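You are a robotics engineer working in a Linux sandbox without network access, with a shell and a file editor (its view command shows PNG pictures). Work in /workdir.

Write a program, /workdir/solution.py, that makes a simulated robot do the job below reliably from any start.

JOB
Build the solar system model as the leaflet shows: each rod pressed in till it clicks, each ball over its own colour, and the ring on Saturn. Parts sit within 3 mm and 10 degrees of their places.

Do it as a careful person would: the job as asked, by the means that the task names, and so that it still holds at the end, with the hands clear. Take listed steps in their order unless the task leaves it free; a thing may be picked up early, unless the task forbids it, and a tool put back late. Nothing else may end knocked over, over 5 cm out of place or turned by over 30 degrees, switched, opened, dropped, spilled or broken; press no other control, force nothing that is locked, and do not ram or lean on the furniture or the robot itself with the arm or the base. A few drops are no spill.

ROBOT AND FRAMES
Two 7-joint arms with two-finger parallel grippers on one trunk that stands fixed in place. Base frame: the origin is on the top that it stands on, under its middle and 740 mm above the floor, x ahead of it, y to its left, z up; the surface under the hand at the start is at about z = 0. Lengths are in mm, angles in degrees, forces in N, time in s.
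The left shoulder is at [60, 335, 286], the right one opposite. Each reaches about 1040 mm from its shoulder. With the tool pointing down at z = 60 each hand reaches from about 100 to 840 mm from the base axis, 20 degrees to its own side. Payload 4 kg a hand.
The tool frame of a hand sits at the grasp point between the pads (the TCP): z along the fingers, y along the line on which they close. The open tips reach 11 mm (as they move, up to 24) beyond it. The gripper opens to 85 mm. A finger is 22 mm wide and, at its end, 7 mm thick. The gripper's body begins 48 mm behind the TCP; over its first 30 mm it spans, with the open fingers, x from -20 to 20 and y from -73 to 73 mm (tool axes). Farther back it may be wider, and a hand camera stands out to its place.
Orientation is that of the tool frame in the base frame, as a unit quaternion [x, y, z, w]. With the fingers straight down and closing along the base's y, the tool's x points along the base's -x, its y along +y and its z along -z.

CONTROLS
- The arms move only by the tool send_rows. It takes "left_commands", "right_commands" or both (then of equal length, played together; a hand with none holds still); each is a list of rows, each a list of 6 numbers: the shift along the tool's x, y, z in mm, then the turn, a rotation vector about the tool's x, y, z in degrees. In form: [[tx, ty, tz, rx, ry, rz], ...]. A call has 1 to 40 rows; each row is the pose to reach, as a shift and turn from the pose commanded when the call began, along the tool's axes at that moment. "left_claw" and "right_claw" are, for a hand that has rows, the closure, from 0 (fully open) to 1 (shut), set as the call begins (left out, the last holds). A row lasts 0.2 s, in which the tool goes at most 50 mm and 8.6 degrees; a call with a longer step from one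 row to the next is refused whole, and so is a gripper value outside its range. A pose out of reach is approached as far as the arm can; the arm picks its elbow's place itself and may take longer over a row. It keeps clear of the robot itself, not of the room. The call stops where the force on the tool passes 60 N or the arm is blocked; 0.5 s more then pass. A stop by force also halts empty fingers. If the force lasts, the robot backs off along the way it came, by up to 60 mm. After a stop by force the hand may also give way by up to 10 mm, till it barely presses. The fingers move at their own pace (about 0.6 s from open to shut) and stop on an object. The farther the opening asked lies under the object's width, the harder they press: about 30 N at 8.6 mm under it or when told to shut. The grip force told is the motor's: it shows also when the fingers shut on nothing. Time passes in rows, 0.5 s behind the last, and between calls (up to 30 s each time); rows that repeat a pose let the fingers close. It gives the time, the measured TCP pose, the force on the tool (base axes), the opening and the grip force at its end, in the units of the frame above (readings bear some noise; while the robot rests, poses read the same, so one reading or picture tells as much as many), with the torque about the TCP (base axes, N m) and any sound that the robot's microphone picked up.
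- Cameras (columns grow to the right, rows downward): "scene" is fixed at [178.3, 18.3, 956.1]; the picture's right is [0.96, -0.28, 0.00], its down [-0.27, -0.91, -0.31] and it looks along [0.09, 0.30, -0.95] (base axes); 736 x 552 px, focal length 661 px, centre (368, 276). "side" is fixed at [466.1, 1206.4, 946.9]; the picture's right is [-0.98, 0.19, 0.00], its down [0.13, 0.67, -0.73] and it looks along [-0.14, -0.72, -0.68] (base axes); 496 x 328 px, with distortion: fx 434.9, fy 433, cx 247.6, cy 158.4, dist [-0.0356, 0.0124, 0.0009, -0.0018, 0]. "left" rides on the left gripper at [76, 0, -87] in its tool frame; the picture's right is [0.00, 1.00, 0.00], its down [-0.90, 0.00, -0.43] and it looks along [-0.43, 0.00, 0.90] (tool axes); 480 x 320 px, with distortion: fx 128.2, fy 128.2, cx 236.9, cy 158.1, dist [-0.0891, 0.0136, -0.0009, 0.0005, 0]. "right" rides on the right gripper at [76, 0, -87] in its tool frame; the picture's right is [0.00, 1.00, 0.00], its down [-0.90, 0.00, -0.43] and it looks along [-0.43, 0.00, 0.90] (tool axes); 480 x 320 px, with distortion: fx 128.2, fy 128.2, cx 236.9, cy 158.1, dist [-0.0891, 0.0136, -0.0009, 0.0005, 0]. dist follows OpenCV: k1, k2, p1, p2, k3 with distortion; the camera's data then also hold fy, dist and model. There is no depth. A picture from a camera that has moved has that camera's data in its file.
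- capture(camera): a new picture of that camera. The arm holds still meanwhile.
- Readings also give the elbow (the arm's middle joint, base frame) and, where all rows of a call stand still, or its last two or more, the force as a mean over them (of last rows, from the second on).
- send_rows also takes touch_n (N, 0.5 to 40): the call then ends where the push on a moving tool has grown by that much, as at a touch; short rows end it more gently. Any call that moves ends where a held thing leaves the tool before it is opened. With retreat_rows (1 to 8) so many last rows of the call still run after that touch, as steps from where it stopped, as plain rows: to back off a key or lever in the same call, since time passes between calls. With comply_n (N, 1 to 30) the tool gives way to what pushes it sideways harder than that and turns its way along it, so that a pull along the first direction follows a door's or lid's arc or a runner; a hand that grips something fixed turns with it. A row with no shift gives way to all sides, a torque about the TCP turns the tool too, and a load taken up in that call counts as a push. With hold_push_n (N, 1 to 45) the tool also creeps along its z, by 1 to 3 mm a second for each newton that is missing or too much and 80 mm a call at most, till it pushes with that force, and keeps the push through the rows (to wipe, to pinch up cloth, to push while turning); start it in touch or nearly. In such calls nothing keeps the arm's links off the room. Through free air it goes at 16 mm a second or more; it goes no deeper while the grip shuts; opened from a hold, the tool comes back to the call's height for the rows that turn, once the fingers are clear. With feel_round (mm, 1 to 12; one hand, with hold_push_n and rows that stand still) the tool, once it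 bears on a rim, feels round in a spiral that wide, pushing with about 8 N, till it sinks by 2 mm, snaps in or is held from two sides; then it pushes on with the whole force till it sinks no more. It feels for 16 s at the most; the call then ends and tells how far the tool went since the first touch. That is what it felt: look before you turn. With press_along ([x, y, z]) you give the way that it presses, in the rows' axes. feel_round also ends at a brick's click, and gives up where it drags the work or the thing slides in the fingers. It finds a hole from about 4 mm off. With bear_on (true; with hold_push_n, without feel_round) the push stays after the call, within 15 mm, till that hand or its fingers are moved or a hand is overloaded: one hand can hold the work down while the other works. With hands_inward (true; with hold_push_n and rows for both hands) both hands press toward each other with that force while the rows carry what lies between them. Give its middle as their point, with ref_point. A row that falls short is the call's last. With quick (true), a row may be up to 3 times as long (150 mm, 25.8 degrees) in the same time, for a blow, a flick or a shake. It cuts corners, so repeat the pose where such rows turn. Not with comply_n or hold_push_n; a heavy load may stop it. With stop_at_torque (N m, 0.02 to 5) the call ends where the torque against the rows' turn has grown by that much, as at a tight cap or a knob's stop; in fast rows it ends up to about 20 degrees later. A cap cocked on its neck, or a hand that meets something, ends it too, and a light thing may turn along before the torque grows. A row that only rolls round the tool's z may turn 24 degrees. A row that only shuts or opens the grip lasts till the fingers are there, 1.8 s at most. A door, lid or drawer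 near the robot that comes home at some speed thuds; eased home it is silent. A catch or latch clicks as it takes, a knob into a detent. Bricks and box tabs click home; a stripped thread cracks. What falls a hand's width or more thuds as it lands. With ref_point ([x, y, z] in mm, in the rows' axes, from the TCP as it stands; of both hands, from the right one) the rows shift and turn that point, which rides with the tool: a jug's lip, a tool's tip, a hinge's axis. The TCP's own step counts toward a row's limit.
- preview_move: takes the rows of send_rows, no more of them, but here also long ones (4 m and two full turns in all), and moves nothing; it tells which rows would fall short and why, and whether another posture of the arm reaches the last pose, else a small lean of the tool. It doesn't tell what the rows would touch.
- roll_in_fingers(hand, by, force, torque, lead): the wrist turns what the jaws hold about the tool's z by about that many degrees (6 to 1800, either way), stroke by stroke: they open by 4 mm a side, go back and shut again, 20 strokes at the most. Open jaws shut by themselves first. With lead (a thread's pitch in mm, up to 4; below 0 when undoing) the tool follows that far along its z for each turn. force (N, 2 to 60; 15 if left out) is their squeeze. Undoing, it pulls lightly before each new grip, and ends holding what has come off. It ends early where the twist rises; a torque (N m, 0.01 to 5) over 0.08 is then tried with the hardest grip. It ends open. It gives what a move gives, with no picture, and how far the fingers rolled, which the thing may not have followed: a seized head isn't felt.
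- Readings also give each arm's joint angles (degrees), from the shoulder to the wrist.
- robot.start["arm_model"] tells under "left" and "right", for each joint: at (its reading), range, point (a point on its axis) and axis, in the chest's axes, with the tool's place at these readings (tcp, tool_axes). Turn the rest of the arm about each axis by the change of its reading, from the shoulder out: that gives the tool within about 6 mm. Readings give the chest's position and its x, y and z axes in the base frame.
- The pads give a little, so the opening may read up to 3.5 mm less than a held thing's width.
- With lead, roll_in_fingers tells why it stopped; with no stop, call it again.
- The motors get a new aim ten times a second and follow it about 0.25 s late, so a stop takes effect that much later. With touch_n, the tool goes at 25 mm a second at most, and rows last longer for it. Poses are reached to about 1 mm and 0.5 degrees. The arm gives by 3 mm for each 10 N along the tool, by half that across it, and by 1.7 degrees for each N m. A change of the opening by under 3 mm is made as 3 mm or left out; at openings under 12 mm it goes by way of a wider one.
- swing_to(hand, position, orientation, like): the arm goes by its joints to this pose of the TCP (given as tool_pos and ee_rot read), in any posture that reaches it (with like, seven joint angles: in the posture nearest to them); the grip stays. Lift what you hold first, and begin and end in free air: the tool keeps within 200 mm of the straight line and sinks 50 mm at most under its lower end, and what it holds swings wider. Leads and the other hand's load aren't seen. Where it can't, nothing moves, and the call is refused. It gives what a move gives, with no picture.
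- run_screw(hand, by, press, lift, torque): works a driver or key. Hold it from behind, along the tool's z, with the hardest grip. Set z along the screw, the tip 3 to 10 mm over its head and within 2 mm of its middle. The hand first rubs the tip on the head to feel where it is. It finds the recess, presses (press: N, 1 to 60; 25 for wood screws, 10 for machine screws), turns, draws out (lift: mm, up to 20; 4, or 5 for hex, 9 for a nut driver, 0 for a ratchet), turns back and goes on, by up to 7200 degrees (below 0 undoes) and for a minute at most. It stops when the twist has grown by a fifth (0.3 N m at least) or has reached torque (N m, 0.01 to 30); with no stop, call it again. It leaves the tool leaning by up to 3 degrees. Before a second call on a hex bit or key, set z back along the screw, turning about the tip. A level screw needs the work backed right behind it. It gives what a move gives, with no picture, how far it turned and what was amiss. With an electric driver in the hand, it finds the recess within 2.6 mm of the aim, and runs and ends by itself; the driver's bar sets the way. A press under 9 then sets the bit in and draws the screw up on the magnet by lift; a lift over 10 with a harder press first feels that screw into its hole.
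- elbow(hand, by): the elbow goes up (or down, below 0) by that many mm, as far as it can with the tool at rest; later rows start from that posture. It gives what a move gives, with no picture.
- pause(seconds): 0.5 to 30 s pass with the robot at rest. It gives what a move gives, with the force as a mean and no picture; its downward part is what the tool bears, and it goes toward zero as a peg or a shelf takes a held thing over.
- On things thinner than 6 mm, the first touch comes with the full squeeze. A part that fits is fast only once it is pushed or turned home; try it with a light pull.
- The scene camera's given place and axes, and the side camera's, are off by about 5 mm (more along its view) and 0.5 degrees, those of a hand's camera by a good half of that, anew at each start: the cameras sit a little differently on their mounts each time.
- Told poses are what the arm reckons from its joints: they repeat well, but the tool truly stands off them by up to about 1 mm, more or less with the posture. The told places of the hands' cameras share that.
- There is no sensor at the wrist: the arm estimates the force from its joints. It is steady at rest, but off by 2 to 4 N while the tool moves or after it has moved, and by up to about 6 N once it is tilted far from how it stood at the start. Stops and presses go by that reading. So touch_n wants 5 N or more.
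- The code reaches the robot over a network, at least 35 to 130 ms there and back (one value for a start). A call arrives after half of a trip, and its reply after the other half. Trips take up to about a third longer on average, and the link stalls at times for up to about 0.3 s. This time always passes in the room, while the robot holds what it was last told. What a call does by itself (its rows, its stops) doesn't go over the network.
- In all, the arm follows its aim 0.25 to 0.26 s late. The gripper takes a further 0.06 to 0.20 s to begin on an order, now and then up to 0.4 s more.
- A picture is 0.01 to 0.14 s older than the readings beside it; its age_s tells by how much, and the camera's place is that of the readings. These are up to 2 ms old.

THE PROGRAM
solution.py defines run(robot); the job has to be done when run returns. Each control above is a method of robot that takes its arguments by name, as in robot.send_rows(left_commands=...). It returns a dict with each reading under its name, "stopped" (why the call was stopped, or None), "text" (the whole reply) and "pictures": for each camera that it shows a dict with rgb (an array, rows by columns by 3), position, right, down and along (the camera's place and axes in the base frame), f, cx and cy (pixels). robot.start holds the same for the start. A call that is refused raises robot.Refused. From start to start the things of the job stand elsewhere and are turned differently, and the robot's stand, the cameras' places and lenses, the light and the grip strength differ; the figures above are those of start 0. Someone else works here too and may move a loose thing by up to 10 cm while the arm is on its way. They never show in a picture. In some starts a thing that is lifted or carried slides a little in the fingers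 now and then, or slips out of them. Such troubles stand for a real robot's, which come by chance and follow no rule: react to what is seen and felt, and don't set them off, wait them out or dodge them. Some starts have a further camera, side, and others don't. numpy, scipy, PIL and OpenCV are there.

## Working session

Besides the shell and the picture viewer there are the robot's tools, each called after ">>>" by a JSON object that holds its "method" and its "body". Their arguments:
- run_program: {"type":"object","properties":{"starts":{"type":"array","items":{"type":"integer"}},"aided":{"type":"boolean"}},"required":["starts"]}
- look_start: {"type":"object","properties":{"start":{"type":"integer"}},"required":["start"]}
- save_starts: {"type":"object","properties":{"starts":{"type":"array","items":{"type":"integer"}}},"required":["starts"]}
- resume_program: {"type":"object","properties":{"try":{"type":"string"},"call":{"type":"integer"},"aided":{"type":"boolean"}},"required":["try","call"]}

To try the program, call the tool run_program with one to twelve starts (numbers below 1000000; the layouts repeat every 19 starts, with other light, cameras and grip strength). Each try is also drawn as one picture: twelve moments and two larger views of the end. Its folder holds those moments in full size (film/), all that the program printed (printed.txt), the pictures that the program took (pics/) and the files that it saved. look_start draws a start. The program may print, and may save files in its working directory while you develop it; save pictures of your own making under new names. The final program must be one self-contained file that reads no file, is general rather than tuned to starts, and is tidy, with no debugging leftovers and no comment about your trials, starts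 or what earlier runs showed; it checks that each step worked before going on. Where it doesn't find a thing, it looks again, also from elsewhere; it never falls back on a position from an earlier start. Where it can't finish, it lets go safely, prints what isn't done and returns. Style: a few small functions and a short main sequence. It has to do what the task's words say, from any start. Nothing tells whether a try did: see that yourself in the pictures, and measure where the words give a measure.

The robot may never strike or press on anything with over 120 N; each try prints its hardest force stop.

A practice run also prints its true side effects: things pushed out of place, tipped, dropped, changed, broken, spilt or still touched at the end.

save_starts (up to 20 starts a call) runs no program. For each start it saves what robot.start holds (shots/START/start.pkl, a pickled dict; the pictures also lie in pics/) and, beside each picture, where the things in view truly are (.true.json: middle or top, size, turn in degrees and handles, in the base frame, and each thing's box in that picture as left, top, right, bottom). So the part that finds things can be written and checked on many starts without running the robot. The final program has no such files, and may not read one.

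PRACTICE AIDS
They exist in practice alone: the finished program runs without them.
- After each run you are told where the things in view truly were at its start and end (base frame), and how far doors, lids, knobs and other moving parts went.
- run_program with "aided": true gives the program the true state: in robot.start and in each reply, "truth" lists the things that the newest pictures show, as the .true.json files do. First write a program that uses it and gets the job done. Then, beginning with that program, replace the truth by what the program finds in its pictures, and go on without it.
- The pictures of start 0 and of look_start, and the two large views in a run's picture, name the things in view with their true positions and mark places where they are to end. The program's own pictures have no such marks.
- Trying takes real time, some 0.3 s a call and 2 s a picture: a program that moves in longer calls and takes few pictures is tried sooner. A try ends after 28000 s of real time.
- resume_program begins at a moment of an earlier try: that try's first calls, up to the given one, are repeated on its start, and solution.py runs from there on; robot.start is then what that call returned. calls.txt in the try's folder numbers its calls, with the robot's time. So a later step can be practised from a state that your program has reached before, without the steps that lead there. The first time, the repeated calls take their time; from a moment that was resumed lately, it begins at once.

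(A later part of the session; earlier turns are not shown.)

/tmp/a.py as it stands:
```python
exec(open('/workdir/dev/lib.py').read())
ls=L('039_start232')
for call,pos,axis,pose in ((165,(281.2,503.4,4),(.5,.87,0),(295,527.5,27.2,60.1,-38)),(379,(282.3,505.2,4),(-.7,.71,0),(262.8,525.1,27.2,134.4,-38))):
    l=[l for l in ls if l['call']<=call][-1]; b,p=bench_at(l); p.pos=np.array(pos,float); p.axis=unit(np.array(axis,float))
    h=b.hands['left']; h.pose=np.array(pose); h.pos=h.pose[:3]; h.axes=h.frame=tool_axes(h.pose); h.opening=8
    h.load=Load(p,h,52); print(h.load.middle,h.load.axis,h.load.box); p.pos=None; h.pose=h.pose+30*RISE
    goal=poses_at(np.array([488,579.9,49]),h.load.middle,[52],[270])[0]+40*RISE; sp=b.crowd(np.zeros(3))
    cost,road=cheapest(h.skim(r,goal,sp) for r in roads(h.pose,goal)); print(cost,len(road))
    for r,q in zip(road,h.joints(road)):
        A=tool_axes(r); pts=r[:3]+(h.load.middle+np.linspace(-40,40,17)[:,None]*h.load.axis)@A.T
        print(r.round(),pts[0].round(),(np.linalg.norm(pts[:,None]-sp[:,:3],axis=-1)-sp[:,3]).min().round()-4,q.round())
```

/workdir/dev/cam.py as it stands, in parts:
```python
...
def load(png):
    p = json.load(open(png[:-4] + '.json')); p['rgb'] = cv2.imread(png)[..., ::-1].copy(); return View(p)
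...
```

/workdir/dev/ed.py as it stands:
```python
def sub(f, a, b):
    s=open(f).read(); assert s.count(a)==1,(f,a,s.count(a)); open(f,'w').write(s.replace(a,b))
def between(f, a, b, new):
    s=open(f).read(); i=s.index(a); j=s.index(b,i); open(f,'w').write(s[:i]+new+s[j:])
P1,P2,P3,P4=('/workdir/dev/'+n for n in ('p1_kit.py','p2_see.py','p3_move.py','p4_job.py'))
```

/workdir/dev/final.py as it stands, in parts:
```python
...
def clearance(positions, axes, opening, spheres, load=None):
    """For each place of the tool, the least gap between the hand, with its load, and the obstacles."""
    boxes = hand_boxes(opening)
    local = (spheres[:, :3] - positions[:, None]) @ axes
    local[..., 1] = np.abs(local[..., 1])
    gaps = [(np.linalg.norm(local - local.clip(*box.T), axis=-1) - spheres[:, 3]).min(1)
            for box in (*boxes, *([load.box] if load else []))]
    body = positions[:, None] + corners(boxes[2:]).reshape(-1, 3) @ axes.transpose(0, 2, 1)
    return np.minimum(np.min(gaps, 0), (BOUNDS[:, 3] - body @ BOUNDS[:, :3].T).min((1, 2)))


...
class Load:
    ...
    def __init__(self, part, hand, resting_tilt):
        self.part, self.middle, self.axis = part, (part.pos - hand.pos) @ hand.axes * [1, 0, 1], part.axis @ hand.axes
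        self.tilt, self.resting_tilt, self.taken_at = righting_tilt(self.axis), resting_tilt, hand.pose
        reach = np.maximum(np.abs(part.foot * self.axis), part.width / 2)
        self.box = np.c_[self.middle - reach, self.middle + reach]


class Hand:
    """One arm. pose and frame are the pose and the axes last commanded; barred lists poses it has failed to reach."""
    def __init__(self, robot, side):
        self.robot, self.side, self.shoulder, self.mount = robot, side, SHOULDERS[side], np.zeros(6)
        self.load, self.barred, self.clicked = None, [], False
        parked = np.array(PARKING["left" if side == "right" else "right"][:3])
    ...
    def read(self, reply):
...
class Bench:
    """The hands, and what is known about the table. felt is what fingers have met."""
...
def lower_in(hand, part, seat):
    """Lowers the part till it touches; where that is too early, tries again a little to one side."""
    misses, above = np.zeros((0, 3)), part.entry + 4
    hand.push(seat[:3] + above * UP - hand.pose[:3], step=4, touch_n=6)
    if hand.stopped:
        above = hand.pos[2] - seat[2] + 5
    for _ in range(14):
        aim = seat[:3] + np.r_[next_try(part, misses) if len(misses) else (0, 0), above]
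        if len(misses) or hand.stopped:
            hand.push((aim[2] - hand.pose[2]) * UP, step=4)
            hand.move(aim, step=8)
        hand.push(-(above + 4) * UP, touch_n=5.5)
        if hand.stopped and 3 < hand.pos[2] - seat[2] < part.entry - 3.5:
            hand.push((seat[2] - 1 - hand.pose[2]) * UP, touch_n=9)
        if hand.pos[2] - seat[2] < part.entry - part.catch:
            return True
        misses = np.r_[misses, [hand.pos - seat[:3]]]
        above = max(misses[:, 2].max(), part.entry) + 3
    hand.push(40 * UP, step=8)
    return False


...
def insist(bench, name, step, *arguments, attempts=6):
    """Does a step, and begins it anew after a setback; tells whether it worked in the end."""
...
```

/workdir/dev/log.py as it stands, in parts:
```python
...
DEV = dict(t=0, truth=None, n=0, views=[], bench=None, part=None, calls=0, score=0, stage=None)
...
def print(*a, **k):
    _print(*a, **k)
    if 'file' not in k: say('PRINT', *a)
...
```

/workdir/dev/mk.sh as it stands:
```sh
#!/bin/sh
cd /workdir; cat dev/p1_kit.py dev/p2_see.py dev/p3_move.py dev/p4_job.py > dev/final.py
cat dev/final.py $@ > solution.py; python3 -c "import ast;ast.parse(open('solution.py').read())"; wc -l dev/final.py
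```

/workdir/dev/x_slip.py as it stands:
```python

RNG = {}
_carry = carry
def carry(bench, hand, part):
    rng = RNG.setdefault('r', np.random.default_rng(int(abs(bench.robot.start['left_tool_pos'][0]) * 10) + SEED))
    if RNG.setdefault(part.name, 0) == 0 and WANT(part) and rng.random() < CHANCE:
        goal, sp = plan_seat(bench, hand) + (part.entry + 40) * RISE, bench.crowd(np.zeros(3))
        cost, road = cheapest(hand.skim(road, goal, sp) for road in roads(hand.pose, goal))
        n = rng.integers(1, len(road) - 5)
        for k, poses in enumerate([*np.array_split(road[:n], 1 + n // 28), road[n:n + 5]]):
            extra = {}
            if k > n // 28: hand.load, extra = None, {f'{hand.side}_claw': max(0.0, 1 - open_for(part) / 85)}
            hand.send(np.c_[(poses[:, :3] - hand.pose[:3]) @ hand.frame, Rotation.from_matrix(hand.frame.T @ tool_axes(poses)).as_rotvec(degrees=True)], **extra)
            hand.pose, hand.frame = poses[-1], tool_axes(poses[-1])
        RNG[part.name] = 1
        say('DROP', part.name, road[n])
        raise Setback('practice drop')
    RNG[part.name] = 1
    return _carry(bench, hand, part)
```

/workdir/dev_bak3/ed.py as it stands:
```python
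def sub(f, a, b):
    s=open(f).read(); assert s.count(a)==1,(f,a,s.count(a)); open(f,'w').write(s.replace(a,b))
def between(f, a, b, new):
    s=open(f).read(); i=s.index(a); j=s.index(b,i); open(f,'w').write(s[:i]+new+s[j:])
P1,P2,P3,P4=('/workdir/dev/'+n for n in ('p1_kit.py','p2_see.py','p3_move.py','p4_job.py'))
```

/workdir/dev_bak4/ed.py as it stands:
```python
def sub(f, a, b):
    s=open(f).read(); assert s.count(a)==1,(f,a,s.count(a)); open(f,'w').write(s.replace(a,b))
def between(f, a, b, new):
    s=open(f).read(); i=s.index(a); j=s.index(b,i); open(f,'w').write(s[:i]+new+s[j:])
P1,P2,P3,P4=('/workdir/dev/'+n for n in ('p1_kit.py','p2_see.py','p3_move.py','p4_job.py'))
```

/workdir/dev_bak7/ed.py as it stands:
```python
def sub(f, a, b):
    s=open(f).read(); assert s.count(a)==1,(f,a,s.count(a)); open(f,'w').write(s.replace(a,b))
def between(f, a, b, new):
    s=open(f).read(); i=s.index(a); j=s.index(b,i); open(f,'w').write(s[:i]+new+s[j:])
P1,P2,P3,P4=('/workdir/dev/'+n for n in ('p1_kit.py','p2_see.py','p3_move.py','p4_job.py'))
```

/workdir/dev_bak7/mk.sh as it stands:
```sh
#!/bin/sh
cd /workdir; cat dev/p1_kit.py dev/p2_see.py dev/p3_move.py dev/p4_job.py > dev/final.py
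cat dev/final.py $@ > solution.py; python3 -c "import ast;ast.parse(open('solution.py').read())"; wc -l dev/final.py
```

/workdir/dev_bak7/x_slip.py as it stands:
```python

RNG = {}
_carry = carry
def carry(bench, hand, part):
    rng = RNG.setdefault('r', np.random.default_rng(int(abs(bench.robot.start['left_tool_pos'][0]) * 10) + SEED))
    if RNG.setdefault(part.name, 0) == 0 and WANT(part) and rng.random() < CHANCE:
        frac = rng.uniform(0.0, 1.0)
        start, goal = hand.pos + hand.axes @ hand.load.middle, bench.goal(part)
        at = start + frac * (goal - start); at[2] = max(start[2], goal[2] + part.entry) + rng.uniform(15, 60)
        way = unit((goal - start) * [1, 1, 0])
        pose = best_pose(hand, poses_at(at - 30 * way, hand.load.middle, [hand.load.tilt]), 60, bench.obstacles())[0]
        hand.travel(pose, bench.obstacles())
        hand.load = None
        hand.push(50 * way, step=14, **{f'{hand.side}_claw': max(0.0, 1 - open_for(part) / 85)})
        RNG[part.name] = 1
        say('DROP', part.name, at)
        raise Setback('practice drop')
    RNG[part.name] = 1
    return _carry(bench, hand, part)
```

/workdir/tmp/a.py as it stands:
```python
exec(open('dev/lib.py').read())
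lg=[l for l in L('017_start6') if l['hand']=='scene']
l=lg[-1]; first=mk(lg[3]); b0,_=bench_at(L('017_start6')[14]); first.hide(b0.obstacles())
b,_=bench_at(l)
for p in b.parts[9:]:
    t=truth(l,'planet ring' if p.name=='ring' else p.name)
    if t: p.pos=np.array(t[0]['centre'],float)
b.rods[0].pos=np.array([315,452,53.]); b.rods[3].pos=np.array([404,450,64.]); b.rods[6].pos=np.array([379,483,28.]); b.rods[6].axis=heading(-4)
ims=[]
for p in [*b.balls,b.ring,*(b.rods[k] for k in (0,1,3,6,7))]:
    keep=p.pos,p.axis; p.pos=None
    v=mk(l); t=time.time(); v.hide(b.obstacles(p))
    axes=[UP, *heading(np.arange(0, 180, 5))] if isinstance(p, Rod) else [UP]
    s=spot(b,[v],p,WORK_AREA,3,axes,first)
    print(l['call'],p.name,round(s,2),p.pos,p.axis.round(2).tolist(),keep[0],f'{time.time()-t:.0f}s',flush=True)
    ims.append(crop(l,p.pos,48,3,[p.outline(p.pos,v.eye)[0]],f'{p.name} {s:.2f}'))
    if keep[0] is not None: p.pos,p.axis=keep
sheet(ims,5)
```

```bash
cd /workdir; cat > /tmp/e.py <<'E'
exec(open('/workdir/dev/ed.py').read())
sub(P3, '''            for box in (*boxes, *([load.box] if load else []))]
''', '''            for box in (*boxes, *([load.box] if load else []))]
    gaps += [load.height(positions, axes)] if load else []
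''')
sub(P3, '''        self.box = np.c_[self.middle - reach, self.middle + reach]
''', '''        self.box = np.c_[self.middle - reach, self.middle + reach]

    def height(self, positions, axes):
        """How far its lowest point is above the table, for each place of the tool."""
        lean = np.arccos(np.abs(axes[:, 2] @ self.axis).clip(0, 1))
        drop = self.part.foot * np.cos(lean) + self.part.width / 2 * np.sin(lean)
        return positions[:, 2] + axes[:, 2] @ self.middle - drop
''')
sub(P4, '''        if hand.pos[2] - seat[2] < part.entry - part.catch:
''', '''        if hand.pos[2] - seat[2] < min([part.entry - part.catch, *misses[-1:, 2] - 2]):
''')
E
python3 /tmp/e.py; python3 /tmp/a.py | awk 'NR<6 || NR%6==0'
cat > /tmp/b.py <<'E'
import glob,re
for f in sorted(glob.glob('/workdir/runs/0[23]*/trace.txt')):
    ls=list(open(f))
    for l,n in zip(ls,ls[1:]):
        if ' hops ' in l and 'PRINT' not in n:
            z=[float(x) for x in re.findall(r'\)(-?[\d.]+)',l)]
            if len(z)>1 and z[-2]-z[-1]<4: print(f.split('/')[3],l.strip()[-100:])
E
python3 /tmp/b.py | head -20
```

```text
[-7.6  0.  35.4] [ 0.8 -0.  -0.6] [[-39.1  23.9]
 [ -4.    4. ]
 [ 10.8  60. ]]
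2.300973628677444 39
[298. 537.  57.  56. -38.] [260. 481.  34.] 48.0 [46. 49.  0. 96. -6. 72. -6.]
[300. 546.  57.  52. -38.] [258. 493.  34.] 45.0 [45. 50.  0. 94. -4. 74. -4.]
[317. 600.  57.  26. -36.] [257. 570.  31.] 52.0 [39. 52.  0. 86.  8. 77.  9.]
[342. 638.  66.  -1. -28.] [279. 639.  32.] 58.0 [35. 48.  0. 90. 18. 67. 26.]
[374. 652.  82. -26. -13.] [328. 675.  33.] 54.0 [37. 39.  0. 99. 16. 50. 52.]
[409. 646. 102. -48.   6.] [387. 671.  39.] 50.0 [45. 35.  0. 99. -8. 46. 99.]
[446. 629. 112. -68.  27.] [443. 636.  41.] 13.0 [ 52.  45.   0.  84. -25.  67. 133.]
[484. 606. 112. -88.  49.] [485. 586.  43.] 16.0 [ 51.  65.   0.  55. -31. 100. 144.]
[266. 533.  57. 130. -38.] [309. 480.  34.] 32.0 [ 76.  41.   0. 125. -42.  48. -16.]
[283. 576.  57. 100. -37.] [296. 509.  33.] 61.0 [ 66.  47.   0. 103. -22.  64. -19.]
[304. 614.  57.  70. -34.] [282. 551.  30.] 65.0 [ 56.  51.   0.  87.  -8.  75. -10.]
[329. 640.  69.  40. -27.] [281. 599.  34.] 79.0 [47. 49.  0. 84.  3. 74.  5.]
[357. 652.  82.  11. -16.] [304. 641.  35.] 68.0 [41. 42.  0. 92.  9. 60. 24.]
[389. 650.  97. -16.  -2.] [349. 662.  38.] 61.0 [ 43.  35.   0. 101.   2.  45.  58.]
[421. 639. 112. -42.  15.] [405. 654.  44.] 39.0 [ 50.  35.   0.  99. -21.  48. 106.]
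[456. 622. 112. -67.  34.] [456. 621.  40.] 13.0 [ 54.  48.   0.  82. -30.  72. 136.]
[488. 603. 117. -90.  52.] [488. 580.  49.] 21.0 [ 50.  67.   0.  50. -32. 105. 144.]
020_start9 0,-2.5)16.2 (0.9,4.6)19.4 (-4.6,1.3)19.6 (4.5,-3.0)14.5 (5.0,-3.1)14.1 (1.1,-5.5)15.4 (1.0,-5.8)15.4
020_start9 ,-2.2)16.5 (2.8,2.8)16.6 (-3.7,-0.5)16.5 (-0.1,3.6)16.7 (4.9,-2.8)16.3 (0.6,-5.8)16.3 (0.6,-1.2)16.7
020_start9 0,0.8)14.4 (2.2,5.4)13.5 (2.4,5.2)13.6 (-1.9,-2.9)14.2 (-1.8,-3.2)14.2 (4.3,-2.0)13.8 (4.5,-2.3)14.0
020_start9 ,-3.0)11.9 (-4.9,-1.3)12.3 (-4.7,-1.6)12.3 (3.4,1.9)11.5 (3.5,1.4)11.9 (-5.2,0.4)12.2 (-4.9,0.2)12.3
023_start10 ,-0.2)19.7 (4.3,1.1)19.7 (-2.7,2.3)19.6 (3.1,-4.4)19.2 (-1.9,-4.4)19.5 (2.8,3.4)19.4 (-3.1,-3.6)19.8
023_start10 [4261 8032]    hops (-0.2,-0.6)5.5 (0.3,-0.7)4.9
023_start10 .8,-0.9)20.3 (0.1,1.1)20.0 (-3.5,1.8)20.0 (3.4,-2.6)20.3 (1.6,-3.5)20.1 (4.6,3.8)20.0 (-0.6,6.4)20.0
025_start13 [112 229]    hops (0.2,-0.3)3.3 (0.2,-0.3)3.3
025_start14 .5,0.8)16.3 (-2.1,-2.7)7.2 (-1.9,-2.8)7.2 (1.5,3.4)16.4 (-3.5,1.4)16.1 (-3.0,-2.1)7.1 (-2.8,-2.0)7.1
025_start17 [119 248]    hops (0.4,0.1)15.7 (-0.2,0.4)3.9 (-0.2,0.4)3.8
025_start17 [608 1210]    hops (0.1,0.3)3.4 (0.4,0.4)1.2n
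025_start17 [993 1879]    hops (1.6,-1.0)6.9 (1.9,-0.5)6.8
026_start14 [449 1531]    hops (-0.6,0.2)4.1 (0.1,0.4)3.9
031_start102 [700 1224]    hops (0.9,-0.5)4.5 (0.9,-0.1)4.4n
031_start104 [533 917]    hops (-1.2,-0.3)6.2 (-1.0,0.0)6.0
031_start106 [705 1252]    hops (-0.5,0.3)4.8 (-0.7,0.7)4.1n
036_start224 [999 1917]    hops (-0.7,0.5)5.8 (-0.2,1.3)5.8n
036_start225 [1200 2478]    hops (-0.8,-0.0)3.6 (-0.6,-0.2)3.5
039_start232 0.5,-2.5)11.6 (0.5,-2.6)11.1 (1.0,-2.7)10.3 (0.0,-2.2)10.1 (0.7,-2.5)8.9 (0.9,-2.4)8.1 (0.8,-3.1)6.6
```

```bash
cd /workdir; cat > dev/x_t8.py <<'E'

SEED, CHANCE, WANT = 21, 0.4, lambda p: True
DEV['cap'] = 1500
def _run(robot):
    b = Bench(robot)
    insist(b, "getting ready", get_ready)
    for part in (*b.rods, *b.rods):
        if not part.done and not insist(b, part.name, install, part, attempts=5): insist(b, part.name, let_go)
    insist(b, "clearing", let_go)
    print('not done', [p.name for p in b.rods if not p.done])
E
sh dev/mk.sh dev/log.py dev/x_slip.py dev/x_t8.py; rm -rf runs/036*/pics runs/038*/pics
```

```text
1585 dev/final.py
```

>>> {"method": "run_program", "body": {"starts": [241,242,243,244,245,246,247,248], "aided": true}}

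```text
start 241: the program ran to its end; ended at 3297 s after 1344 calls; force stops 0; side effects: none; picture: runs/040_start241/film.png
truly, at the start (base frame, mm): orbit disc middle [325.0, 369.0, 12.0], turned -134.0 degrees; sun ball middle [217.0, 139.0, 39.0], turned -135.0 degrees; mercury ball middle [68.0, 163.0, 23.0], turned -147.0 degrees; venus ball middle [8.0, 149.0, 25.0], turned -115.0 degrees; earth ball middle [166.0, 88.0, 26.0], turned -135.0 degrees; mars ball middle [112.0, 244.0, 24.0], turned -162.0 degrees; jupiter ball middle [115.0, 37.0, 35.0], turned -135.0 degrees; saturn ball middle [55.0, 98.0, 30.0], turned -135.0 degrees; uranus ball middle [157.0, 199.0, 28.0], turned -135.0 degrees; neptune ball middle [46.0, 209.0, 28.0], turned -135.0 degrees; planet ring middle [562.0, 435.0, 17.0], turned 135.0 degrees; long rod middle [460.0, 467.0, 57.0], turned 135.0 degrees; medium rod middle [417.0, 509.0, 46.0], turned 135.0 degrees; medium rod middle [453.0, 544.0, 46.0], turned 135.0 degrees; medium rod middle [488.0, 580.0, 46.0], turned 135.0 degrees; short rod middle [375.0, 552.0, 35.0], turned 135.0 degrees
truly, at the end (base frame, mm): orbit disc middle [325.0, 369.0, 12.0], turned -134.0 degrees; sun ball middle [217.0, 139.0, 39.0], turned -135.0 degrees; mercury ball middle [68.0, 163.0, 23.0], turned -147.0 degrees; venus ball middle [8.0, 149.0, 25.0], turned -115.0 degrees; earth ball middle [166.0, 88.0, 26.0], turned -135.0 degrees; mars ball middle [112.0, 244.0, 24.0], turned -162.0 degrees; jupiter ball middle [115.0, 37.0, 35.0], turned -135.0 degrees; saturn ball middle [55.0, 98.0, 30.0], turned -135.0 degrees; uranus ball middle [157.0, 199.0, 28.0], turned -135.0 degrees; neptune ball middle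 [46.0, 209.0, 28.0], turned -135.0 degrees; planet ring middle [554.0, 446.0, 16.0], turned 132.0 degrees; long rod middle [428.0, 462.0, 4.0], turned 41.0 degrees; medium rod middle [395.0, 383.0, 49.0], turned 143.0 degrees; medium rod middle [304.0, 308.0, 49.0], turned 45.0 degrees; medium rod middle [301.0, 422.0, 49.0], turned 144.0 degrees; short rod middle [242.0, 293.0, 38.0], turned 66.0 degrees
white rod of neptune: practice drop
grey rod of mercury: practice drop
black rod of saturn: practice drop
black rod of saturn: it could not be taken upright
black rod of saturn: it is not where it was thought to be
black rod of saturn: it is not where it was thought to be
black rod of saturn: it is not where it was thought to be
black rod of sun: practice drop
black rod of sun: it is not where it was thought to be
black rod of sun: the fingers did not close on it
black rod of sun: it is not where it was thought to be
black rod of sun: the fingers did not close on it
black rod of saturn: the fingers did not close on it
black rod of saturn: the fingers did not close on it
black rod of saturn: the fingers did not close on it
black rod of saturn: the fingers did not close on it
black rod of saturn: the fingers did not close on it
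black rod of sun: the fingers did not close on it
black rod of sun: the fingers did not close on it
black rod of sun: it is not where it was thought to be
black rod of sun: it is not where it was thought to be
black rod of sun: it is not where it was thought to be
not done ['black rod of saturn', 'black rod of sun']
end 3302 s real, cpu 970

start 242: the program ran to its end; ended at 923 s after 481 calls; force stops 0; side effects: none; picture: runs/040_start242/film.png
truly, at the start (base frame, mm): orbit disc middle [365.0, 332.0, 12.0], turned -135.0 degrees; sun ball middle [217.0, 139.0, 39.0], turned -135.0 degrees; mercury ball middle [122.0, 152.0, 23.0], turned -119.0 degrees; venus ball middle [25.0, 147.0, 25.0], turned -146.0 degrees; earth ball middle [166.0, 88.0, 26.0], turned -135.0 degrees; mars ball middle [97.0, 228.0, 24.0], turned -147.0 degrees; jupiter ball middle [115.0, 37.0, 35.0], turned -135.0 degrees; saturn ball middle [55.0, 98.0, 30.0], turned -135.0 degrees; uranus ball middle [157.0, 199.0, 28.0], turned -135.0 degrees; neptune ball middle [46.0, 209.0, 28.0], turned -135.0 degrees; planet ring middle [562.0, 435.0, 17.0], turned 135.0 degrees; long rod middle [460.0, 467.0, 57.0], turned 135.0 degrees; medium rod middle [417.0, 509.0, 46.0], turned 135.0 degrees; medium rod middle [453.0, 544.0, 46.0], turned 135.0 degrees; medium rod middle [488.0, 580.0, 46.0], turned 135.0 degrees; short rod middle [375.0, 552.0, 35.0], turned 135.0 degrees
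truly, at the end (base frame, mm): orbit disc middle [365.0, 332.0, 12.0], turned -135.0 degrees; sun ball middle [217.0, 139.0, 39.0], turned -135.0 degrees; mercury ball middle [122.0, 152.0, 23.0], turned -119.0 degrees; venus ball middle [25.0, 147.0, 25.0], turned -146.0 degrees; earth ball middle [166.0, 88.0, 26.0], turned -135.0 degrees; mars ball middle [97.0, 228.0, 24.0], turned -147.0 degrees; jupiter ball middle [115.0, 37.0, 35.0], turned -135.0 degrees; saturn ball middle [55.0, 98.0, 30.0], turned -135.0 degrees; uranus ball middle [157.0, 199.0, 28.0], turned -135.0 degrees; neptune ball middle [46.0, 209.0, 28.0], turned -135.0 degrees; planet ring middle [562.0, 435.0, 17.0], turned 135.0 degrees; long rod middle [406.0, 419.0, 60.0], turned 135.0 degrees; medium rod middle [436.0, 345.0, 49.0], turned 135.0 degrees; medium rod middle [343.0, 271.0, 49.0], turned 113.0 degrees; medium rod middle [343.0, 385.0, 49.0], turned 172.0 degrees; short rod middle [281.0, 259.0, 38.0], turned 113.0 degrees
white rod of uranus: practice drop
black rod of sun: practice drop
not done []
end 918 s real, cpu 131

start 243: the program ran to its end; ended at 2419 s after 1125 calls; force stops 0; side effects: ss rod sun on the floor; ss rod saturn is still touched; picture: runs/040_start243/film.png
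truly, at the start (base frame, mm): orbit disc middle [322.0, 282.0, 12.0], turned -136.0 degrees; sun ball middle [217.0, 139.0, 39.0], turned -135.0 degrees; mercury ball middle [125.0, 150.0, 23.0], turned -151.0 degrees; venus ball middle [33.0, 150.0, 25.0], turned -141.0 degrees; earth ball middle [166.0, 88.0, 26.0], turned -135.0 degrees; mars ball middle [98.0, 230.0, 24.0], turned -127.0 degrees; jupiter ball middle [115.0, 37.0, 35.0], turned -135.0 degrees; saturn ball middle [55.0, 98.0, 30.0], turned -135.0 degrees; uranus ball middle [157.0, 199.0, 28.0], turned -135.0 degrees; neptune ball middle [46.0, 209.0, 28.0], turned -135.0 degrees; planet ring middle [562.0, 435.0, 17.0], turned 135.0 degrees; long rod middle [460.0, 467.0, 57.0], turned 135.0 degrees; medium rod middle [417.0, 509.0, 46.0], turned 135.0 degrees; medium rod middle [453.0, 544.0, 46.0], turned 135.0 degrees; medium rod middle [488.0, 580.0, 46.0], turned 135.0 degrees; short rod middle [375.0, 552.0, 35.0], turned 135.0 degrees
truly, at the end (base frame, mm): orbit disc middle [322.0, 282.0, 12.0], turned -136.0 degrees; sun ball middle [217.0, 139.0, 39.0], turned -135.0 degrees; mercury ball middle [125.0, 150.0, 23.0], turned -151.0 degrees; venus ball middle [33.0, 150.0, 25.0], turned -141.0 degrees; earth ball middle [166.0, 88.0, 26.0], turned -135.0 degrees; mars ball middle [98.0, 230.0, 24.0], turned -127.0 degrees; jupiter ball middle [115.0, 37.0, 35.0], turned -135.0 degrees; saturn ball middle [55.0, 98.0, 30.0], turned -135.0 degrees; uranus ball middle [157.0, 199.0, 28.0], turned -135.0 degrees; neptune ball middle [46.0, 209.0, 28.0], turned -135.0 degrees; planet ring middle [562.0, 435.0, 17.0], turned 135.0 degrees; long rod middle [-6.0, 681.0, -736.0],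 turned 81.0 degrees; medium rod middle [393.0, 293.0, 49.0], turned -75.0 degrees; medium rod middle [299.0, 221.0, 49.0], turned -68.0 degrees; medium rod middle [300.0, 335.0, 49.0], turned 50.0 degrees; short rod middle [236.0, 209.0, 38.0], turned -33.0 degrees
 way up
black rod of sun: the left hand did not get there (it found no way there; nothing moved)
black rod of sun: the left hand did not get there (out of reach)
black rod of sun: the left hand did not get there (out of reach)
black rod of sun: the left hand did not get there (out of reach)
black rod of sun: the left hand did not get there (out of reach)
black rod of sun: the left hand did not get there (out of reach)
black rod of sun: the left hand did not get there (out of reach)
black rod of sun: the left hand did not get there (out of reach)
black rod of sun: the left hand did not get there (out of reach)
black rod of saturn: the left hand did not get there (out of reach)
black rod of saturn: the left hand did not get there (out of reach)
black rod of saturn: the left hand did not get there (out of reach)
black rod of saturn: the left hand did not get there (out of reach)
black rod of saturn: the left hand did not get there (out of reach)
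black rod of saturn: the left hand did not get there (out of reach)
black rod of saturn: the left hand did not get there (out of reach)
black rod of saturn: the left hand did not get there (out of reach)
black rod of saturn: the left hand did not get there (out of reach)
black rod of saturn: the left hand did not get there (out of reach)
black rod of saturn: the left hand did not get there (out of reach)
black rod of sun: the left hand did not get there (out of reach)
black rod of sun: the left hand did not get there (out of reach)
black rod of sun: the left hand did not get there (out of reach)
black rod of sun: the left hand did not get there (out of reach)
black rod of sun: the left hand did not get there (out of reach)
black rod of sun: the left hand did not get there (out of reach)
black rod of sun: the left hand did not get there (out of reach)
black rod of sun: the left hand did not get there (out of reach)
black rod of sun: the left hand did not get there (out of reach)
black rod of sun: the left hand did not get there (out of reach)
black rod of sun: the left hand did not get there (out of reach)
clearing: the left hand did not get there (out of reach)
clearing: the left hand did not get there (out of reach)
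clearing: the left hand did not get there (out of reach)
clearing: the left hand did not get there (out of reach)
clearing: the left hand did not get there (out of reach)
clearing: the left hand did not get there (out of reach)
not done ['black rod of saturn', 'black rod of sun']
end 2414 s real, cpu 592

start 244: the program ran to its end; ended at 2834 s after 1500 calls; force stops 0; side effects: none; picture: runs/040_start244/film.png
truly, at the start (base frame, mm): orbit disc middle [319.0, 324.0, 12.0], turned -132.0 degrees; sun ball middle [217.0, 139.0, 39.0], turned -135.0 degrees; mercury ball middle [86.0, 178.0, 23.0], turned -145.0 degrees; venus ball middle [-5.0, 158.0, 25.0], turned -148.0 degrees; earth ball middle [166.0, 88.0, 26.0], turned -135.0 degrees; mars ball middle [113.0, 224.0, 24.0], turned -130.0 degrees; jupiter ball middle [115.0, 37.0, 35.0], turned -135.0 degrees; saturn ball middle [55.0, 98.0, 30.0], turned -135.0 degrees; uranus ball middle [157.0, 199.0, 28.0], turned -135.0 degrees; neptune ball middle [46.0, 209.0, 28.0], turned -135.0 degrees; planet ring middle [562.0, 433.0, 17.0], turned 134.0 degrees; long rod middle [460.0, 467.0, 57.0], turned 135.0 degrees; medium rod middle [417.0, 509.0, 46.0], turned 135.0 degrees; medium rod middle [453.0, 544.0, 46.0], turned 135.0 degrees; medium rod middle [488.0, 580.0, 46.0], turned 135.0 degrees; short rod middle [375.0, 552.0, 35.0], turned 135.0 degrees
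truly, at the end (base frame, mm): orbit disc middle [319.0, 324.0, 12.0], turned -132.0 degrees; sun ball middle [217.0, 139.0, 39.0], turned -135.0 degrees; mercury ball middle [86.0, 178.0, 23.0], turned -145.0 degrees; venus ball middle [-5.0, 158.0, 25.0], turned -148.0 degrees; earth ball middle [166.0, 88.0, 26.0], turned -135.0 degrees; mars ball middle [113.0, 224.0, 24.0], turned -130.0 degrees; jupiter ball middle [115.0, 37.0, 35.0], turned -135.0 degrees; saturn ball middle [55.0, 98.0, 30.0], turned -135.0 degrees; uranus ball middle [157.0, 199.0, 28.0], turned -135.0 degrees; neptune ball middle [46.0, 209.0, 28.0], turned -135.0 degrees; planet ring middle [562.0, 433.0, 17.0], turned 134.0 degrees; long rod middle [396.0, 405.0, 28.0], turned 136.0 degrees; medium rod middle [389.0, 340.0, 49.0], turned 135.0 degrees; medium rod middle [300.0, 261.0, 49.0], turned 56.0 degrees; medium rod middle [293.0, 376.0, 49.0], turned 60.0 degrees; short rod middle [239.0, 245.0, 38.0], turned 22.0 degrees
grey rod of venus: practice drop
black rod of saturn: practice drop
black rod of saturn: it could not be taken upright
black rod of saturn: it could not be taken upright
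black rod of saturn: it could not be taken upright
black rod of saturn: it could not be taken upright
black rod of sun: practice drop
black rod of sun: it did not click, so it is tried the other way up
black rod of sun: it could not be taken upright
call cap
end 2446 s real, cpu 390

start 245: the program ran to its end; ended at 1188 s after 603 calls; force stops 0; side effects: none; picture: runs/040_start245/film.png
truly, at the start (base frame, mm): orbit disc middle [346.0, 364.0, 12.0], turned -137.0 degrees; sun ball middle [217.0, 139.0, 39.0], turned -135.0 degrees; mercury ball middle [85.0, 169.0, 23.0], turned -135.0 degrees; venus ball middle [19.0, 164.0, 25.0], turned -132.0 degrees; earth ball middle [166.0, 88.0, 26.0], turned -135.0 degrees; mars ball middle [93.0, 245.0, 24.0], turned -130.0 degrees; jupiter ball middle [115.0, 37.0, 35.0], turned -135.0 degrees; saturn ball middle [55.0, 98.0, 30.0], turned -135.0 degrees; uranus ball middle [157.0, 199.0, 28.0], turned -135.0 degrees; neptune ball middle [46.0, 209.0, 28.0], turned -135.0 degrees; planet ring middle [562.0, 435.0, 17.0], turned 135.0 degrees; long rod middle [460.0, 467.0, 57.0], turned 135.0 degrees; medium rod middle [417.0, 509.0, 46.0], turned 135.0 degrees; medium rod middle [453.0, 544.0, 46.0], turned 135.0 degrees; medium rod middle [488.0, 580.0, 46.0], turned 135.0 degrees; short rod middle [375.0, 552.0, 35.0], turned 135.0 degrees
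truly, at the end (base frame, mm): orbit disc middle [346.0, 364.0, 12.0], turned -137.0 degrees; sun ball middle [217.0, 139.0, 39.0], turned -135.0 degrees; mercury ball middle [85.0, 169.0, 23.0], turned -135.0 degrees; venus ball middle [19.0, 164.0, 25.0], turned -132.0 degrees; earth ball middle [166.0, 88.0, 26.0], turned -135.0 degrees; mars ball middle [93.0, 245.0, 24.0], turned -130.0 degrees; jupiter ball middle [115.0, 37.0, 35.0], turned -135.0 degrees; saturn ball middle [55.0, 98.0, 30.0], turned -135.0 degrees; uranus ball middle [157.0, 199.0, 28.0], turned -135.0 degrees; neptune ball middle [46.0, 209.0, 28.0], turned -135.0 degrees; planet ring middle [562.0, 435.0, 17.0], turned 135.0 degrees; long rod middle [389.0, 449.0, 60.0], turned 143.0 degrees; medium rod middle [417.0, 374.0, 49.0], turned 143.0 degrees; medium rod middle [321.0, 304.0, 49.0], turned -38.0 degrees; medium rod middle [325.0, 418.0, 49.0], turned 172.0 degrees; short rod middle [258.0, 294.0, 38.0], turned 37.0 degrees
grey rod of venus: practice drop
grey rod of venus: it did not click, so it is tried the other way up
not done []
end 1112 s real, cpu 141

start 246: the program ran to its end; ended at 2811 s after 1361 calls; force stops 0; side effects: none; picture: runs/040_start246/film.png
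truly, at the start (base frame, mm): orbit disc middle [340.0, 334.0, 12.0], turned -121.0 degrees; sun ball middle [217.0, 139.0, 39.0], turned -135.0 degrees; mercury ball middle [119.0, 116.0, 23.0], turned -161.0 degrees; venus ball middle [5.0, 180.0, 25.0], turned -127.0 degrees; earth ball middle [166.0, 88.0, 26.0], turned -135.0 degrees; mars ball middle [96.0, 240.0, 24.0], turned -124.0 degrees; jupiter ball middle [115.0, 37.0, 35.0], turned -135.0 degrees; saturn ball middle [55.0, 98.0, 30.0], turned -135.0 degrees; uranus ball middle [157.0, 199.0, 28.0], turned -135.0 degrees; neptune ball middle [46.0, 209.0, 28.0], turned -135.0 degrees; planet ring middle [560.0, 435.0, 17.0], turned 120.0 degrees; long rod middle [460.0, 467.0, 57.0], turned 135.0 degrees; medium rod middle [417.0, 509.0, 46.0], turned 135.0 degrees; medium rod middle [453.0, 544.0, 46.0], turned 135.0 degrees; medium rod middle [488.0, 580.0, 46.0], turned 135.0 degrees; short rod middle [375.0, 552.0, 35.0], turned 135.0 degrees
truly, at the end (base frame, mm): orbit disc middle [340.0, 333.0, 12.0], turned -121.0 degrees; sun ball middle [217.0, 139.0, 39.0], turned -135.0 degrees; mercury ball middle [119.0, 116.0, 23.0], turned -161.0 degrees; venus ball middle [5.0, 180.0, 25.0], turned -127.0 degrees; earth ball middle [166.0, 88.0, 26.0], turned -135.0 degrees; mars ball middle [96.0, 240.0, 24.0], turned -124.0 degrees; jupiter ball middle [115.0, 37.0, 35.0], turned -135.0 degrees; saturn ball middle [55.0, 98.0, 30.0], turned -135.0 degrees; uranus ball middle [157.0, 199.0, 28.0], turned -135.0 degrees; neptune ball middle [46.0, 209.0, 28.0], turned -135.0 degrees; planet ring middle [562.0, 426.0, 18.0], turned 118.0 degrees; long rod middle [358.0, 428.0, 60.0], turned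 129.0 degrees; medium rod middle [406.0, 363.0, 49.0], turned 143.0 degrees; medium rod middle [334.0, 269.0, 49.0], turned 158.0 degrees; medium rod middle [305.0, 380.0, 49.0], turned 107.0 degrees; short rod middle [276.0, 241.0, 38.0], turned 59.0 degrees
white rod of neptune: practice drop
white rod of neptune: it did not click, so it is tried the other way up
white rod of mars: practice drop
white rod of mars: it did not click, so it is tried the other way up
grey rod of venus: practice drop
grey rod of mercury: practice drop
black rod of saturn: practice drop
black rod of sun: practice drop
black rod of sun: it did not click, so it is tried the other way up
not done []
end 2386 s real, cpu 347

start 247: the program ran to its end; ended at 3699 s after 1500 calls; force stops 0; side effects: none; picture: runs/040_start247/film.png
truly, at the start (base frame, mm): orbit disc middle [341.0, 312.0, 12.0], turned -143.0 degrees; sun ball middle [217.0, 139.0, 39.0], turned -135.0 degrees; mercury ball middle [109.0, 181.0, 23.0], turned -119.0 degrees; venus ball middle [19.0, 153.0, 25.0], turned -133.0 degrees; earth ball middle [166.0, 88.0, 26.0], turned -135.0 degrees; mars ball middle [97.0, 259.0, 24.0], turned -144.0 degrees; jupiter ball middle [115.0, 37.0, 35.0], turned -135.0 degrees; saturn ball middle [55.0, 98.0, 30.0], turned -135.0 degrees; uranus ball middle [157.0, 199.0, 28.0], turned -135.0 degrees; neptune ball middle [46.0, 209.0, 28.0], turned -135.0 degrees; planet ring middle [562.0, 435.0, 17.0], turned 135.0 degrees; long rod middle [460.0, 467.0, 57.0], turned 135.0 degrees; medium rod middle [417.0, 509.0, 46.0], turned 135.0 degrees; medium rod middle [453.0, 544.0, 46.0], turned 135.0 degrees; medium rod middle [488.0, 580.0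, 46.0], turned 135.0 degrees; short rod middle [375.0, 552.0, 35.0], turned 135.0 degrees
truly, at the end (base frame, mm): orbit disc middle [359.0, 250.0, 12.0], turned -133.0 degrees; sun ball middle [217.0, 139.0, 39.0], turned -135.0 degrees; mercury ball middle [109.0, 181.0, 23.0], turned -119.0 degrees; venus ball middle [19.0, 153.0, 25.0], turned -133.0 degrees; earth ball middle [166.0, 88.0, 26.0], turned -135.0 degrees; mars ball middle [97.0, 259.0, 24.0], turned -144.0 degrees; jupiter ball middle [115.0, 37.0, 35.0], turned -135.0 degrees; saturn ball middle [55.0, 98.0, 30.0], turned -135.0 degrees; uranus ball middle [157.0, 199.0, 28.0], turned -135.0 degrees; neptune ball middle [46.0, 209.0, 28.0], turned -135.0 degrees; planet ring middle [562.0, 435.0, 17.0], turned 135.0 degrees; long rod middle [414.0, 387.0, 21.0], turned 175.0 degrees; medium rod middle [430.0, 265.0, 49.0], turned 128.0 degrees; medium rod middle [339.0, 188.0, 49.0], turned 105.0 degrees; medium rod middle [334.0, 302.0, 49.0], turned -76.0 degrees; short rod middle [325.0, 537.0, 4.0], turned -173.0 degrees
white rod of neptune: practice drop
white rod of neptune: it is not where it was thought to be
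white rod of neptune: it is not where it was thought to be
white rod of neptune: it is not where it was thought to be
white rod of neptune: it is not where it was thought to be
grey rod of mercury: practice drop
grey rod of mercury: it did not click, so it is tried the other way up
grey rod of mercury: it slipped out of the fingers
grey rod of mercury: it is not where it was thought to be
grey rod of mercury: it is not where it was thought to be
black rod of saturn: practice drop
black rod of saturn: it is not where it was thought to be
black rod of saturn: it is not where it was thought to be
black rod of saturn: it is not where it was thought to be
black rod of saturn: no hand can get at it
black rod of sun: practice drop
black rod of sun: it did not click, so it is tried the other way up
black rod of sun: it is not where it was thought to be
black rod of sun: it is not where it was thought to be
black rod of sun: it is not where it was thought to be
white rod of neptune: it is not where it was thought to be
white rod of neptune: it is not where it was thought to be
white rod of neptune: it is not where it was thought to be
white rod of neptune: it is not where it was thought to be
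white rod of neptune: it is not where it was thought to be
grey rod of mercury: it did not click, so it is tried the other way up
black rod of saturn: it is not where it was thought to be
call cap
end 3775 s real, cpu 1142

start 248: the program ran to its end; ended at 3087 s after 1192 calls; force stops 0; side effects: none; picture: runs/040_start248/film.png
truly, at the start (base frame, mm): orbit disc middle [338.0, 302.0, 12.0], turned -123.0 degrees; sun ball middle [217.0, 139.0, 39.0], turned -135.0 degrees; mercury ball middle [103.0, 181.0, 23.0], turned -145.0 degrees; venus ball middle [10.0, 162.0, 25.0], turned -127.0 degrees; earth ball middle [166.0, 88.0, 26.0], turned -135.0 degrees; mars ball middle [110.0, 241.0, 24.0], turned -126.0 degrees; jupiter ball middle [115.0, 37.0, 35.0], turned -135.0 degrees; saturn ball middle [55.0, 98.0, 30.0], turned -135.0 degrees; uranus ball middle [157.0, 199.0, 28.0], turned -135.0 degrees; neptune ball middle [46.0, 209.0, 28.0], turned -135.0 degrees; planet ring middle [560.0, 434.0, 17.0], turned 132.0 degrees; long rod middle [460.0, 467.0, 57.0], turned 135.0 degrees; medium rod middle [417.0, 509.0, 46.0], turned 135.0 degrees; medium rod middle [453.0, 544.0, 46.0], turned 135.0 degrees; medium rod middle [488.0, 580.0, 46.0], turned 135.0 degrees; short rod middle [375.0, 552.0, 35.0], turned 135.0 degrees
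truly, at the end (base frame, mm): orbit disc middle [338.0, 302.0, 12.0], turned -123.0 degrees; sun ball middle [217.0, 139.0, 39.0], turned -135.0 degrees; mercury ball middle [103.0, 181.0, 23.0], turned -145.0 degrees; venus ball middle [10.0, 162.0, 25.0], turned -127.0 degrees; earth ball middle [166.0, 88.0, 26.0], turned -135.0 degrees; mars ball middle [110.0, 241.0, 24.0], turned -126.0 degrees; jupiter ball middle [115.0, 37.0, 35.0], turned -135.0 degrees; saturn ball middle [55.0, 98.0, 30.0], turned -135.0 degrees; uranus ball middle [157.0, 199.0, 28.0], turned -135.0 degrees; neptune ball middle [46.0, 209.0, 28.0], turned -135.0 degrees; planet ring middle [560.0, 434.0, 17.0], turned 132.0 degrees; long rod middle [359.0, 395.0, 60.0], turned 135.0 degrees; medium rod middle [405.0, 329.0, 49.0], turned 128.0 degrees; medium rod middle [329.0, 237.0, 49.0], turned 22.0 degrees; medium rod middle [304.0, 349.0, 49.0], turned 52.0 degrees; short rod middle [271.0, 212.0, 38.0], turned 105.0 degrees
white rod of uranus: practice drop
white rod of uranus: it is not where it was thought to be
white rod of uranus: it is not where it was thought to be
white rod of uranus: it is not where it was thought to be
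white rod of uranus: it is not where it was thought to be
black rod of jupiter: practice drop
black rod of jupiter: it did not click, so it is tried the other way up
black rod of sun: practice drop
black rod of sun: it did not click, so it is tried the other way up
black rod of sun: it slipped out of the fingers
black rod of sun: it did not click, so it is tried the other way up
white rod of uranus: it is not where it was thought to be
white rod of uranus: it is not where it was thought to be
white rod of uranus: it is not where it was thought to be
white rod of uranus: it is not where it was thought to be
white rod of uranus: it is not where it was thought to be
not done ['white rod of uranus']
end 3312 s real, cpu 1097
```

```bash
cd /workdir; cat > dev/tr.sh <<'E'
#!/bin/sh
grep -v "disc \[\|via \|like \|ELBOW\|turn None\|ROOM F\|nudged" /workdir/runs/$1/trace.txt | awk -F'[][ ]' -v a=$2 -v b=$3 '$2>=a && $2<=b' | sed 's/array//; s/  */ /g; s/true None//' | cut -c1-${4:-150}
E
chmod +x dev/tr.sh; grep -n "DROP" runs/040_start24[13478]/trace.txt | cut -c10-120; dev/tr.sh 040_start248 60 200; echo; dev/tr.sh 040_start247 50 180
```

```text
start241/trace.txt:7:[45 143] DROP white rod of neptune [368.3 545.2 103.9  71.1 -14. ]
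start241/trace.txt:64:[352 702] DROP grey rod of mercury [424.5 527.3 112.6  62.1  -7. ]
start241/trace.txt:80:[432 847] DROP black rod of saturn [422.6 463.2 127.6  19.8  -0.1]
start241/trace.txt:239:[848 1793] DROP black rod of sun [456.3 476.9 127.6  22.5   0. ]
start243/trace.txt:7:[48 157] DROP white rod of neptune [251.8 243.4 103.1 -15.6 -15.8]
start243/trace.txt:39:[228 503] DROP white rod of mars [298.  363.7 103.9   3.  -13.9]
start243/trace.txt:84:[489 1021] DROP grey rod of earth [406.4 407.2 103.9  -5.9   0.1]
start243/trace.txt:123:[705 1399] DROP black rod of saturn [410.9 416.  115.6   8.6  -0. ]
start243/trace.txt:169:[897 2057] DROP black rod of sun [344.1 343.  127.6  -8.1  -0. ]
start244/trace.txt:39:[180 359] DROP grey rod of venus [367.2 461.  112.7  47.8  -7. ]
start244/trace.txt:63:[298 560] DROP black rod of saturn [434.4 453.7 127.6  15.   -0. ]
start244/trace.txt:186:[1117 2180] DROP black rod of sun [490.9 520.3 127.6  22.5   0. ]
start247/trace.txt:7:[45 142] DROP white rod of neptune [328.4 505.2  91.9  55.9 -14. ]
start247/trace.txt:65:[294 638] DROP grey rod of mercury [436.  534.3 112.6   0.    0. ]
start247/trace.txt:116:[611 1290] DROP black rod of saturn [434.1 413.7 115.6   4.7  -0.1]
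start247/trace.txt:164:[805 1958] DROP black rod of sun [518.2 474.2 123.6  11.2   0.1]
start248/trace.txt:15:[79 199] DROP white rod of uranus [333.3 530.2  91.9  53.1 -14. ]
start248/trace.txt:88:[389 1040] DROP black rod of jupiter [488.2 360.3 115.6   3.4   0.1]
start248/trace.txt:122:[565 1389] DROP black rod of sun [459.7 451.3 127.6  11.6  -0. ]
[60 169] press [330. -5.] 14.2/-1 1.0/3 0.7/8 0.4/15 -0.7/19 11.7/-3
[60 169] == white rod of uranus
[70 181] fit 3v score 0.87 sup 0.87 [409. 586.4 35. ] moved [ 0.4 0. -0. ] 
[77 192] took left [409.6 589. 91.9 75. -14. ] open 8.0 hold [ 3.8 -0. 26.8] -14.0
[79 199] DROP white rod of uranus [333.3 530.2 91.9 53.1 -14. ]
[79 199] PRINT white rod of uranus: practice drop
[82 205] == white rod of uranus
[84 205] search 0.20 [337. 537. 29.] [0.0, 0.0, 1.0] None
[86 218] search 0.23 [433. 204. 4.] [0.77, 0.64, 0.0] None
[88 246] search 0.29 [304. 432. 4.] [0.94, 0.34, 0.0] None
[91 272] search 0.37 [286. 420. 4.] [0.94, 0.34, 0.0] None
[110 330] PRINT white rod of uranus: it is not where it was thought to be
[113 339] == white rod of uranus
[115 339] search 0.20 [337. 537. 29.] [0.0, 0.0, 1.0] None
[117 354] search 0.24 [463. 237. 4.] [0.5, 0.87, 0.0] None
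[119 380] search 0.28 [406. 420. 4.] [-0.91, 0.42, 0.0] None
[122 405] search 0.32 [196. 324. 4.] [0.26, 0.97, 0.0] None
[140 456] PRINT white rod of uranus: it is not where it was thought to be
[144 468] == white rod of uranus
[146 468] search 0.19 [337. 537. 29.] [0.0, 0.0, 1.0] None
[148 483] search 0.24 [475. 258. 4.] [0.42, 0.91, 0.0] None
[150 509] search 0.29 [406. 420. 4.] [-0.87, 0.5, 0.0] None
[153 538] search 0.32 [244. 396. 4.] [0.77, 0.64, 0.0] None
[171 591] PRINT white rod of uranus: it is not where it was thought to be
[174 605] == white rod of uranus
[176 605] search 0.19 [340. 537. 29.] [0.0, 0.0, 1.0] None
[178 620] search 0.23 [466. 240. 4.] [0.5, 0.87, 0.0] None
[180 649] search 0.28 [409. 417. 4.] [-0.87, 0.5, 0.0] None
[183 678] search 0.30 [358. 429. 4.] [-1.0, 0.09, 0.0] None

[50 147] search 0.41 [313. 381. 4.] [0.94, 0.34, 0.0] None
[67 193] fit 4v score 0.37 sup 0.57 [274.4 349.3 0.3] [0.8, 0.6, -0.04] moved [ 2.9 -1.7 -3.7] 
[67 193] PRINT white rod of neptune: it is not where it was thought to be
[70 204] == white rod of neptune
[72 204] search 0.39 [373. 387. 4.] [-1.0, 0.09, 0.0] None
[91 252] fit 4v score 0.37 sup 0.42 [378.9 383.6 3.4] [-1.0, 0.06, -0.07] moved [ 1.9 -2.9 -0.6] 
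[91 252] PRINT white rod of neptune: it is not where it was thought to be
[94 266] == white rod of neptune
[96 266] search 0.38 [277. 360. 4.] [0.77, 0.64, 0.0] None
[114 317] fit 4v score 0.35 sup 0.34 [235.8 297.8 17.9] [0.41, 0.83, 0.39] moved [1.8 2.3 3.1] 
[114 317] PRINT white rod of neptune: it is not where it was thought to be
[117 328] == white rod of neptune
[119 328] search 0.37 [415. 375. 4.] [-0.91, 0.42, 0.0] None
[135 372] fit 4v score 0.39 sup 0.53 [406.3 371.9 1.5] [-0.92, 0.39, 0.03] moved [-1.2 -1.1 -2.5] 
[135 372] PRINT white rod of neptune: it is not where it was thought to be
[138 384] == white rod of uranus
[147 394] fit 3v score 0.71 sup 0.88 [409.7 588. 35. ] moved [0.6 1.1 0. ] 
[154 408] took left [410.9 588. 91.1 0. -7. ] open 8.1 hold [ 2. -0. 25.9] -7.0
[157 420] seat [266.1 292.5 64. 345. -7. ]
[165 433] hops (0.2,-0.2)13.3 (-0.4,-0.0)12.7 (-0.7,0.7)1.2
[173 444] ! heard: snap
[174 445] press [345. -10.] 13.8/0 0.6/7 0.3/12 0.1/18 -0.9/22 11.7/0
[174 445] == white rod of mars
```

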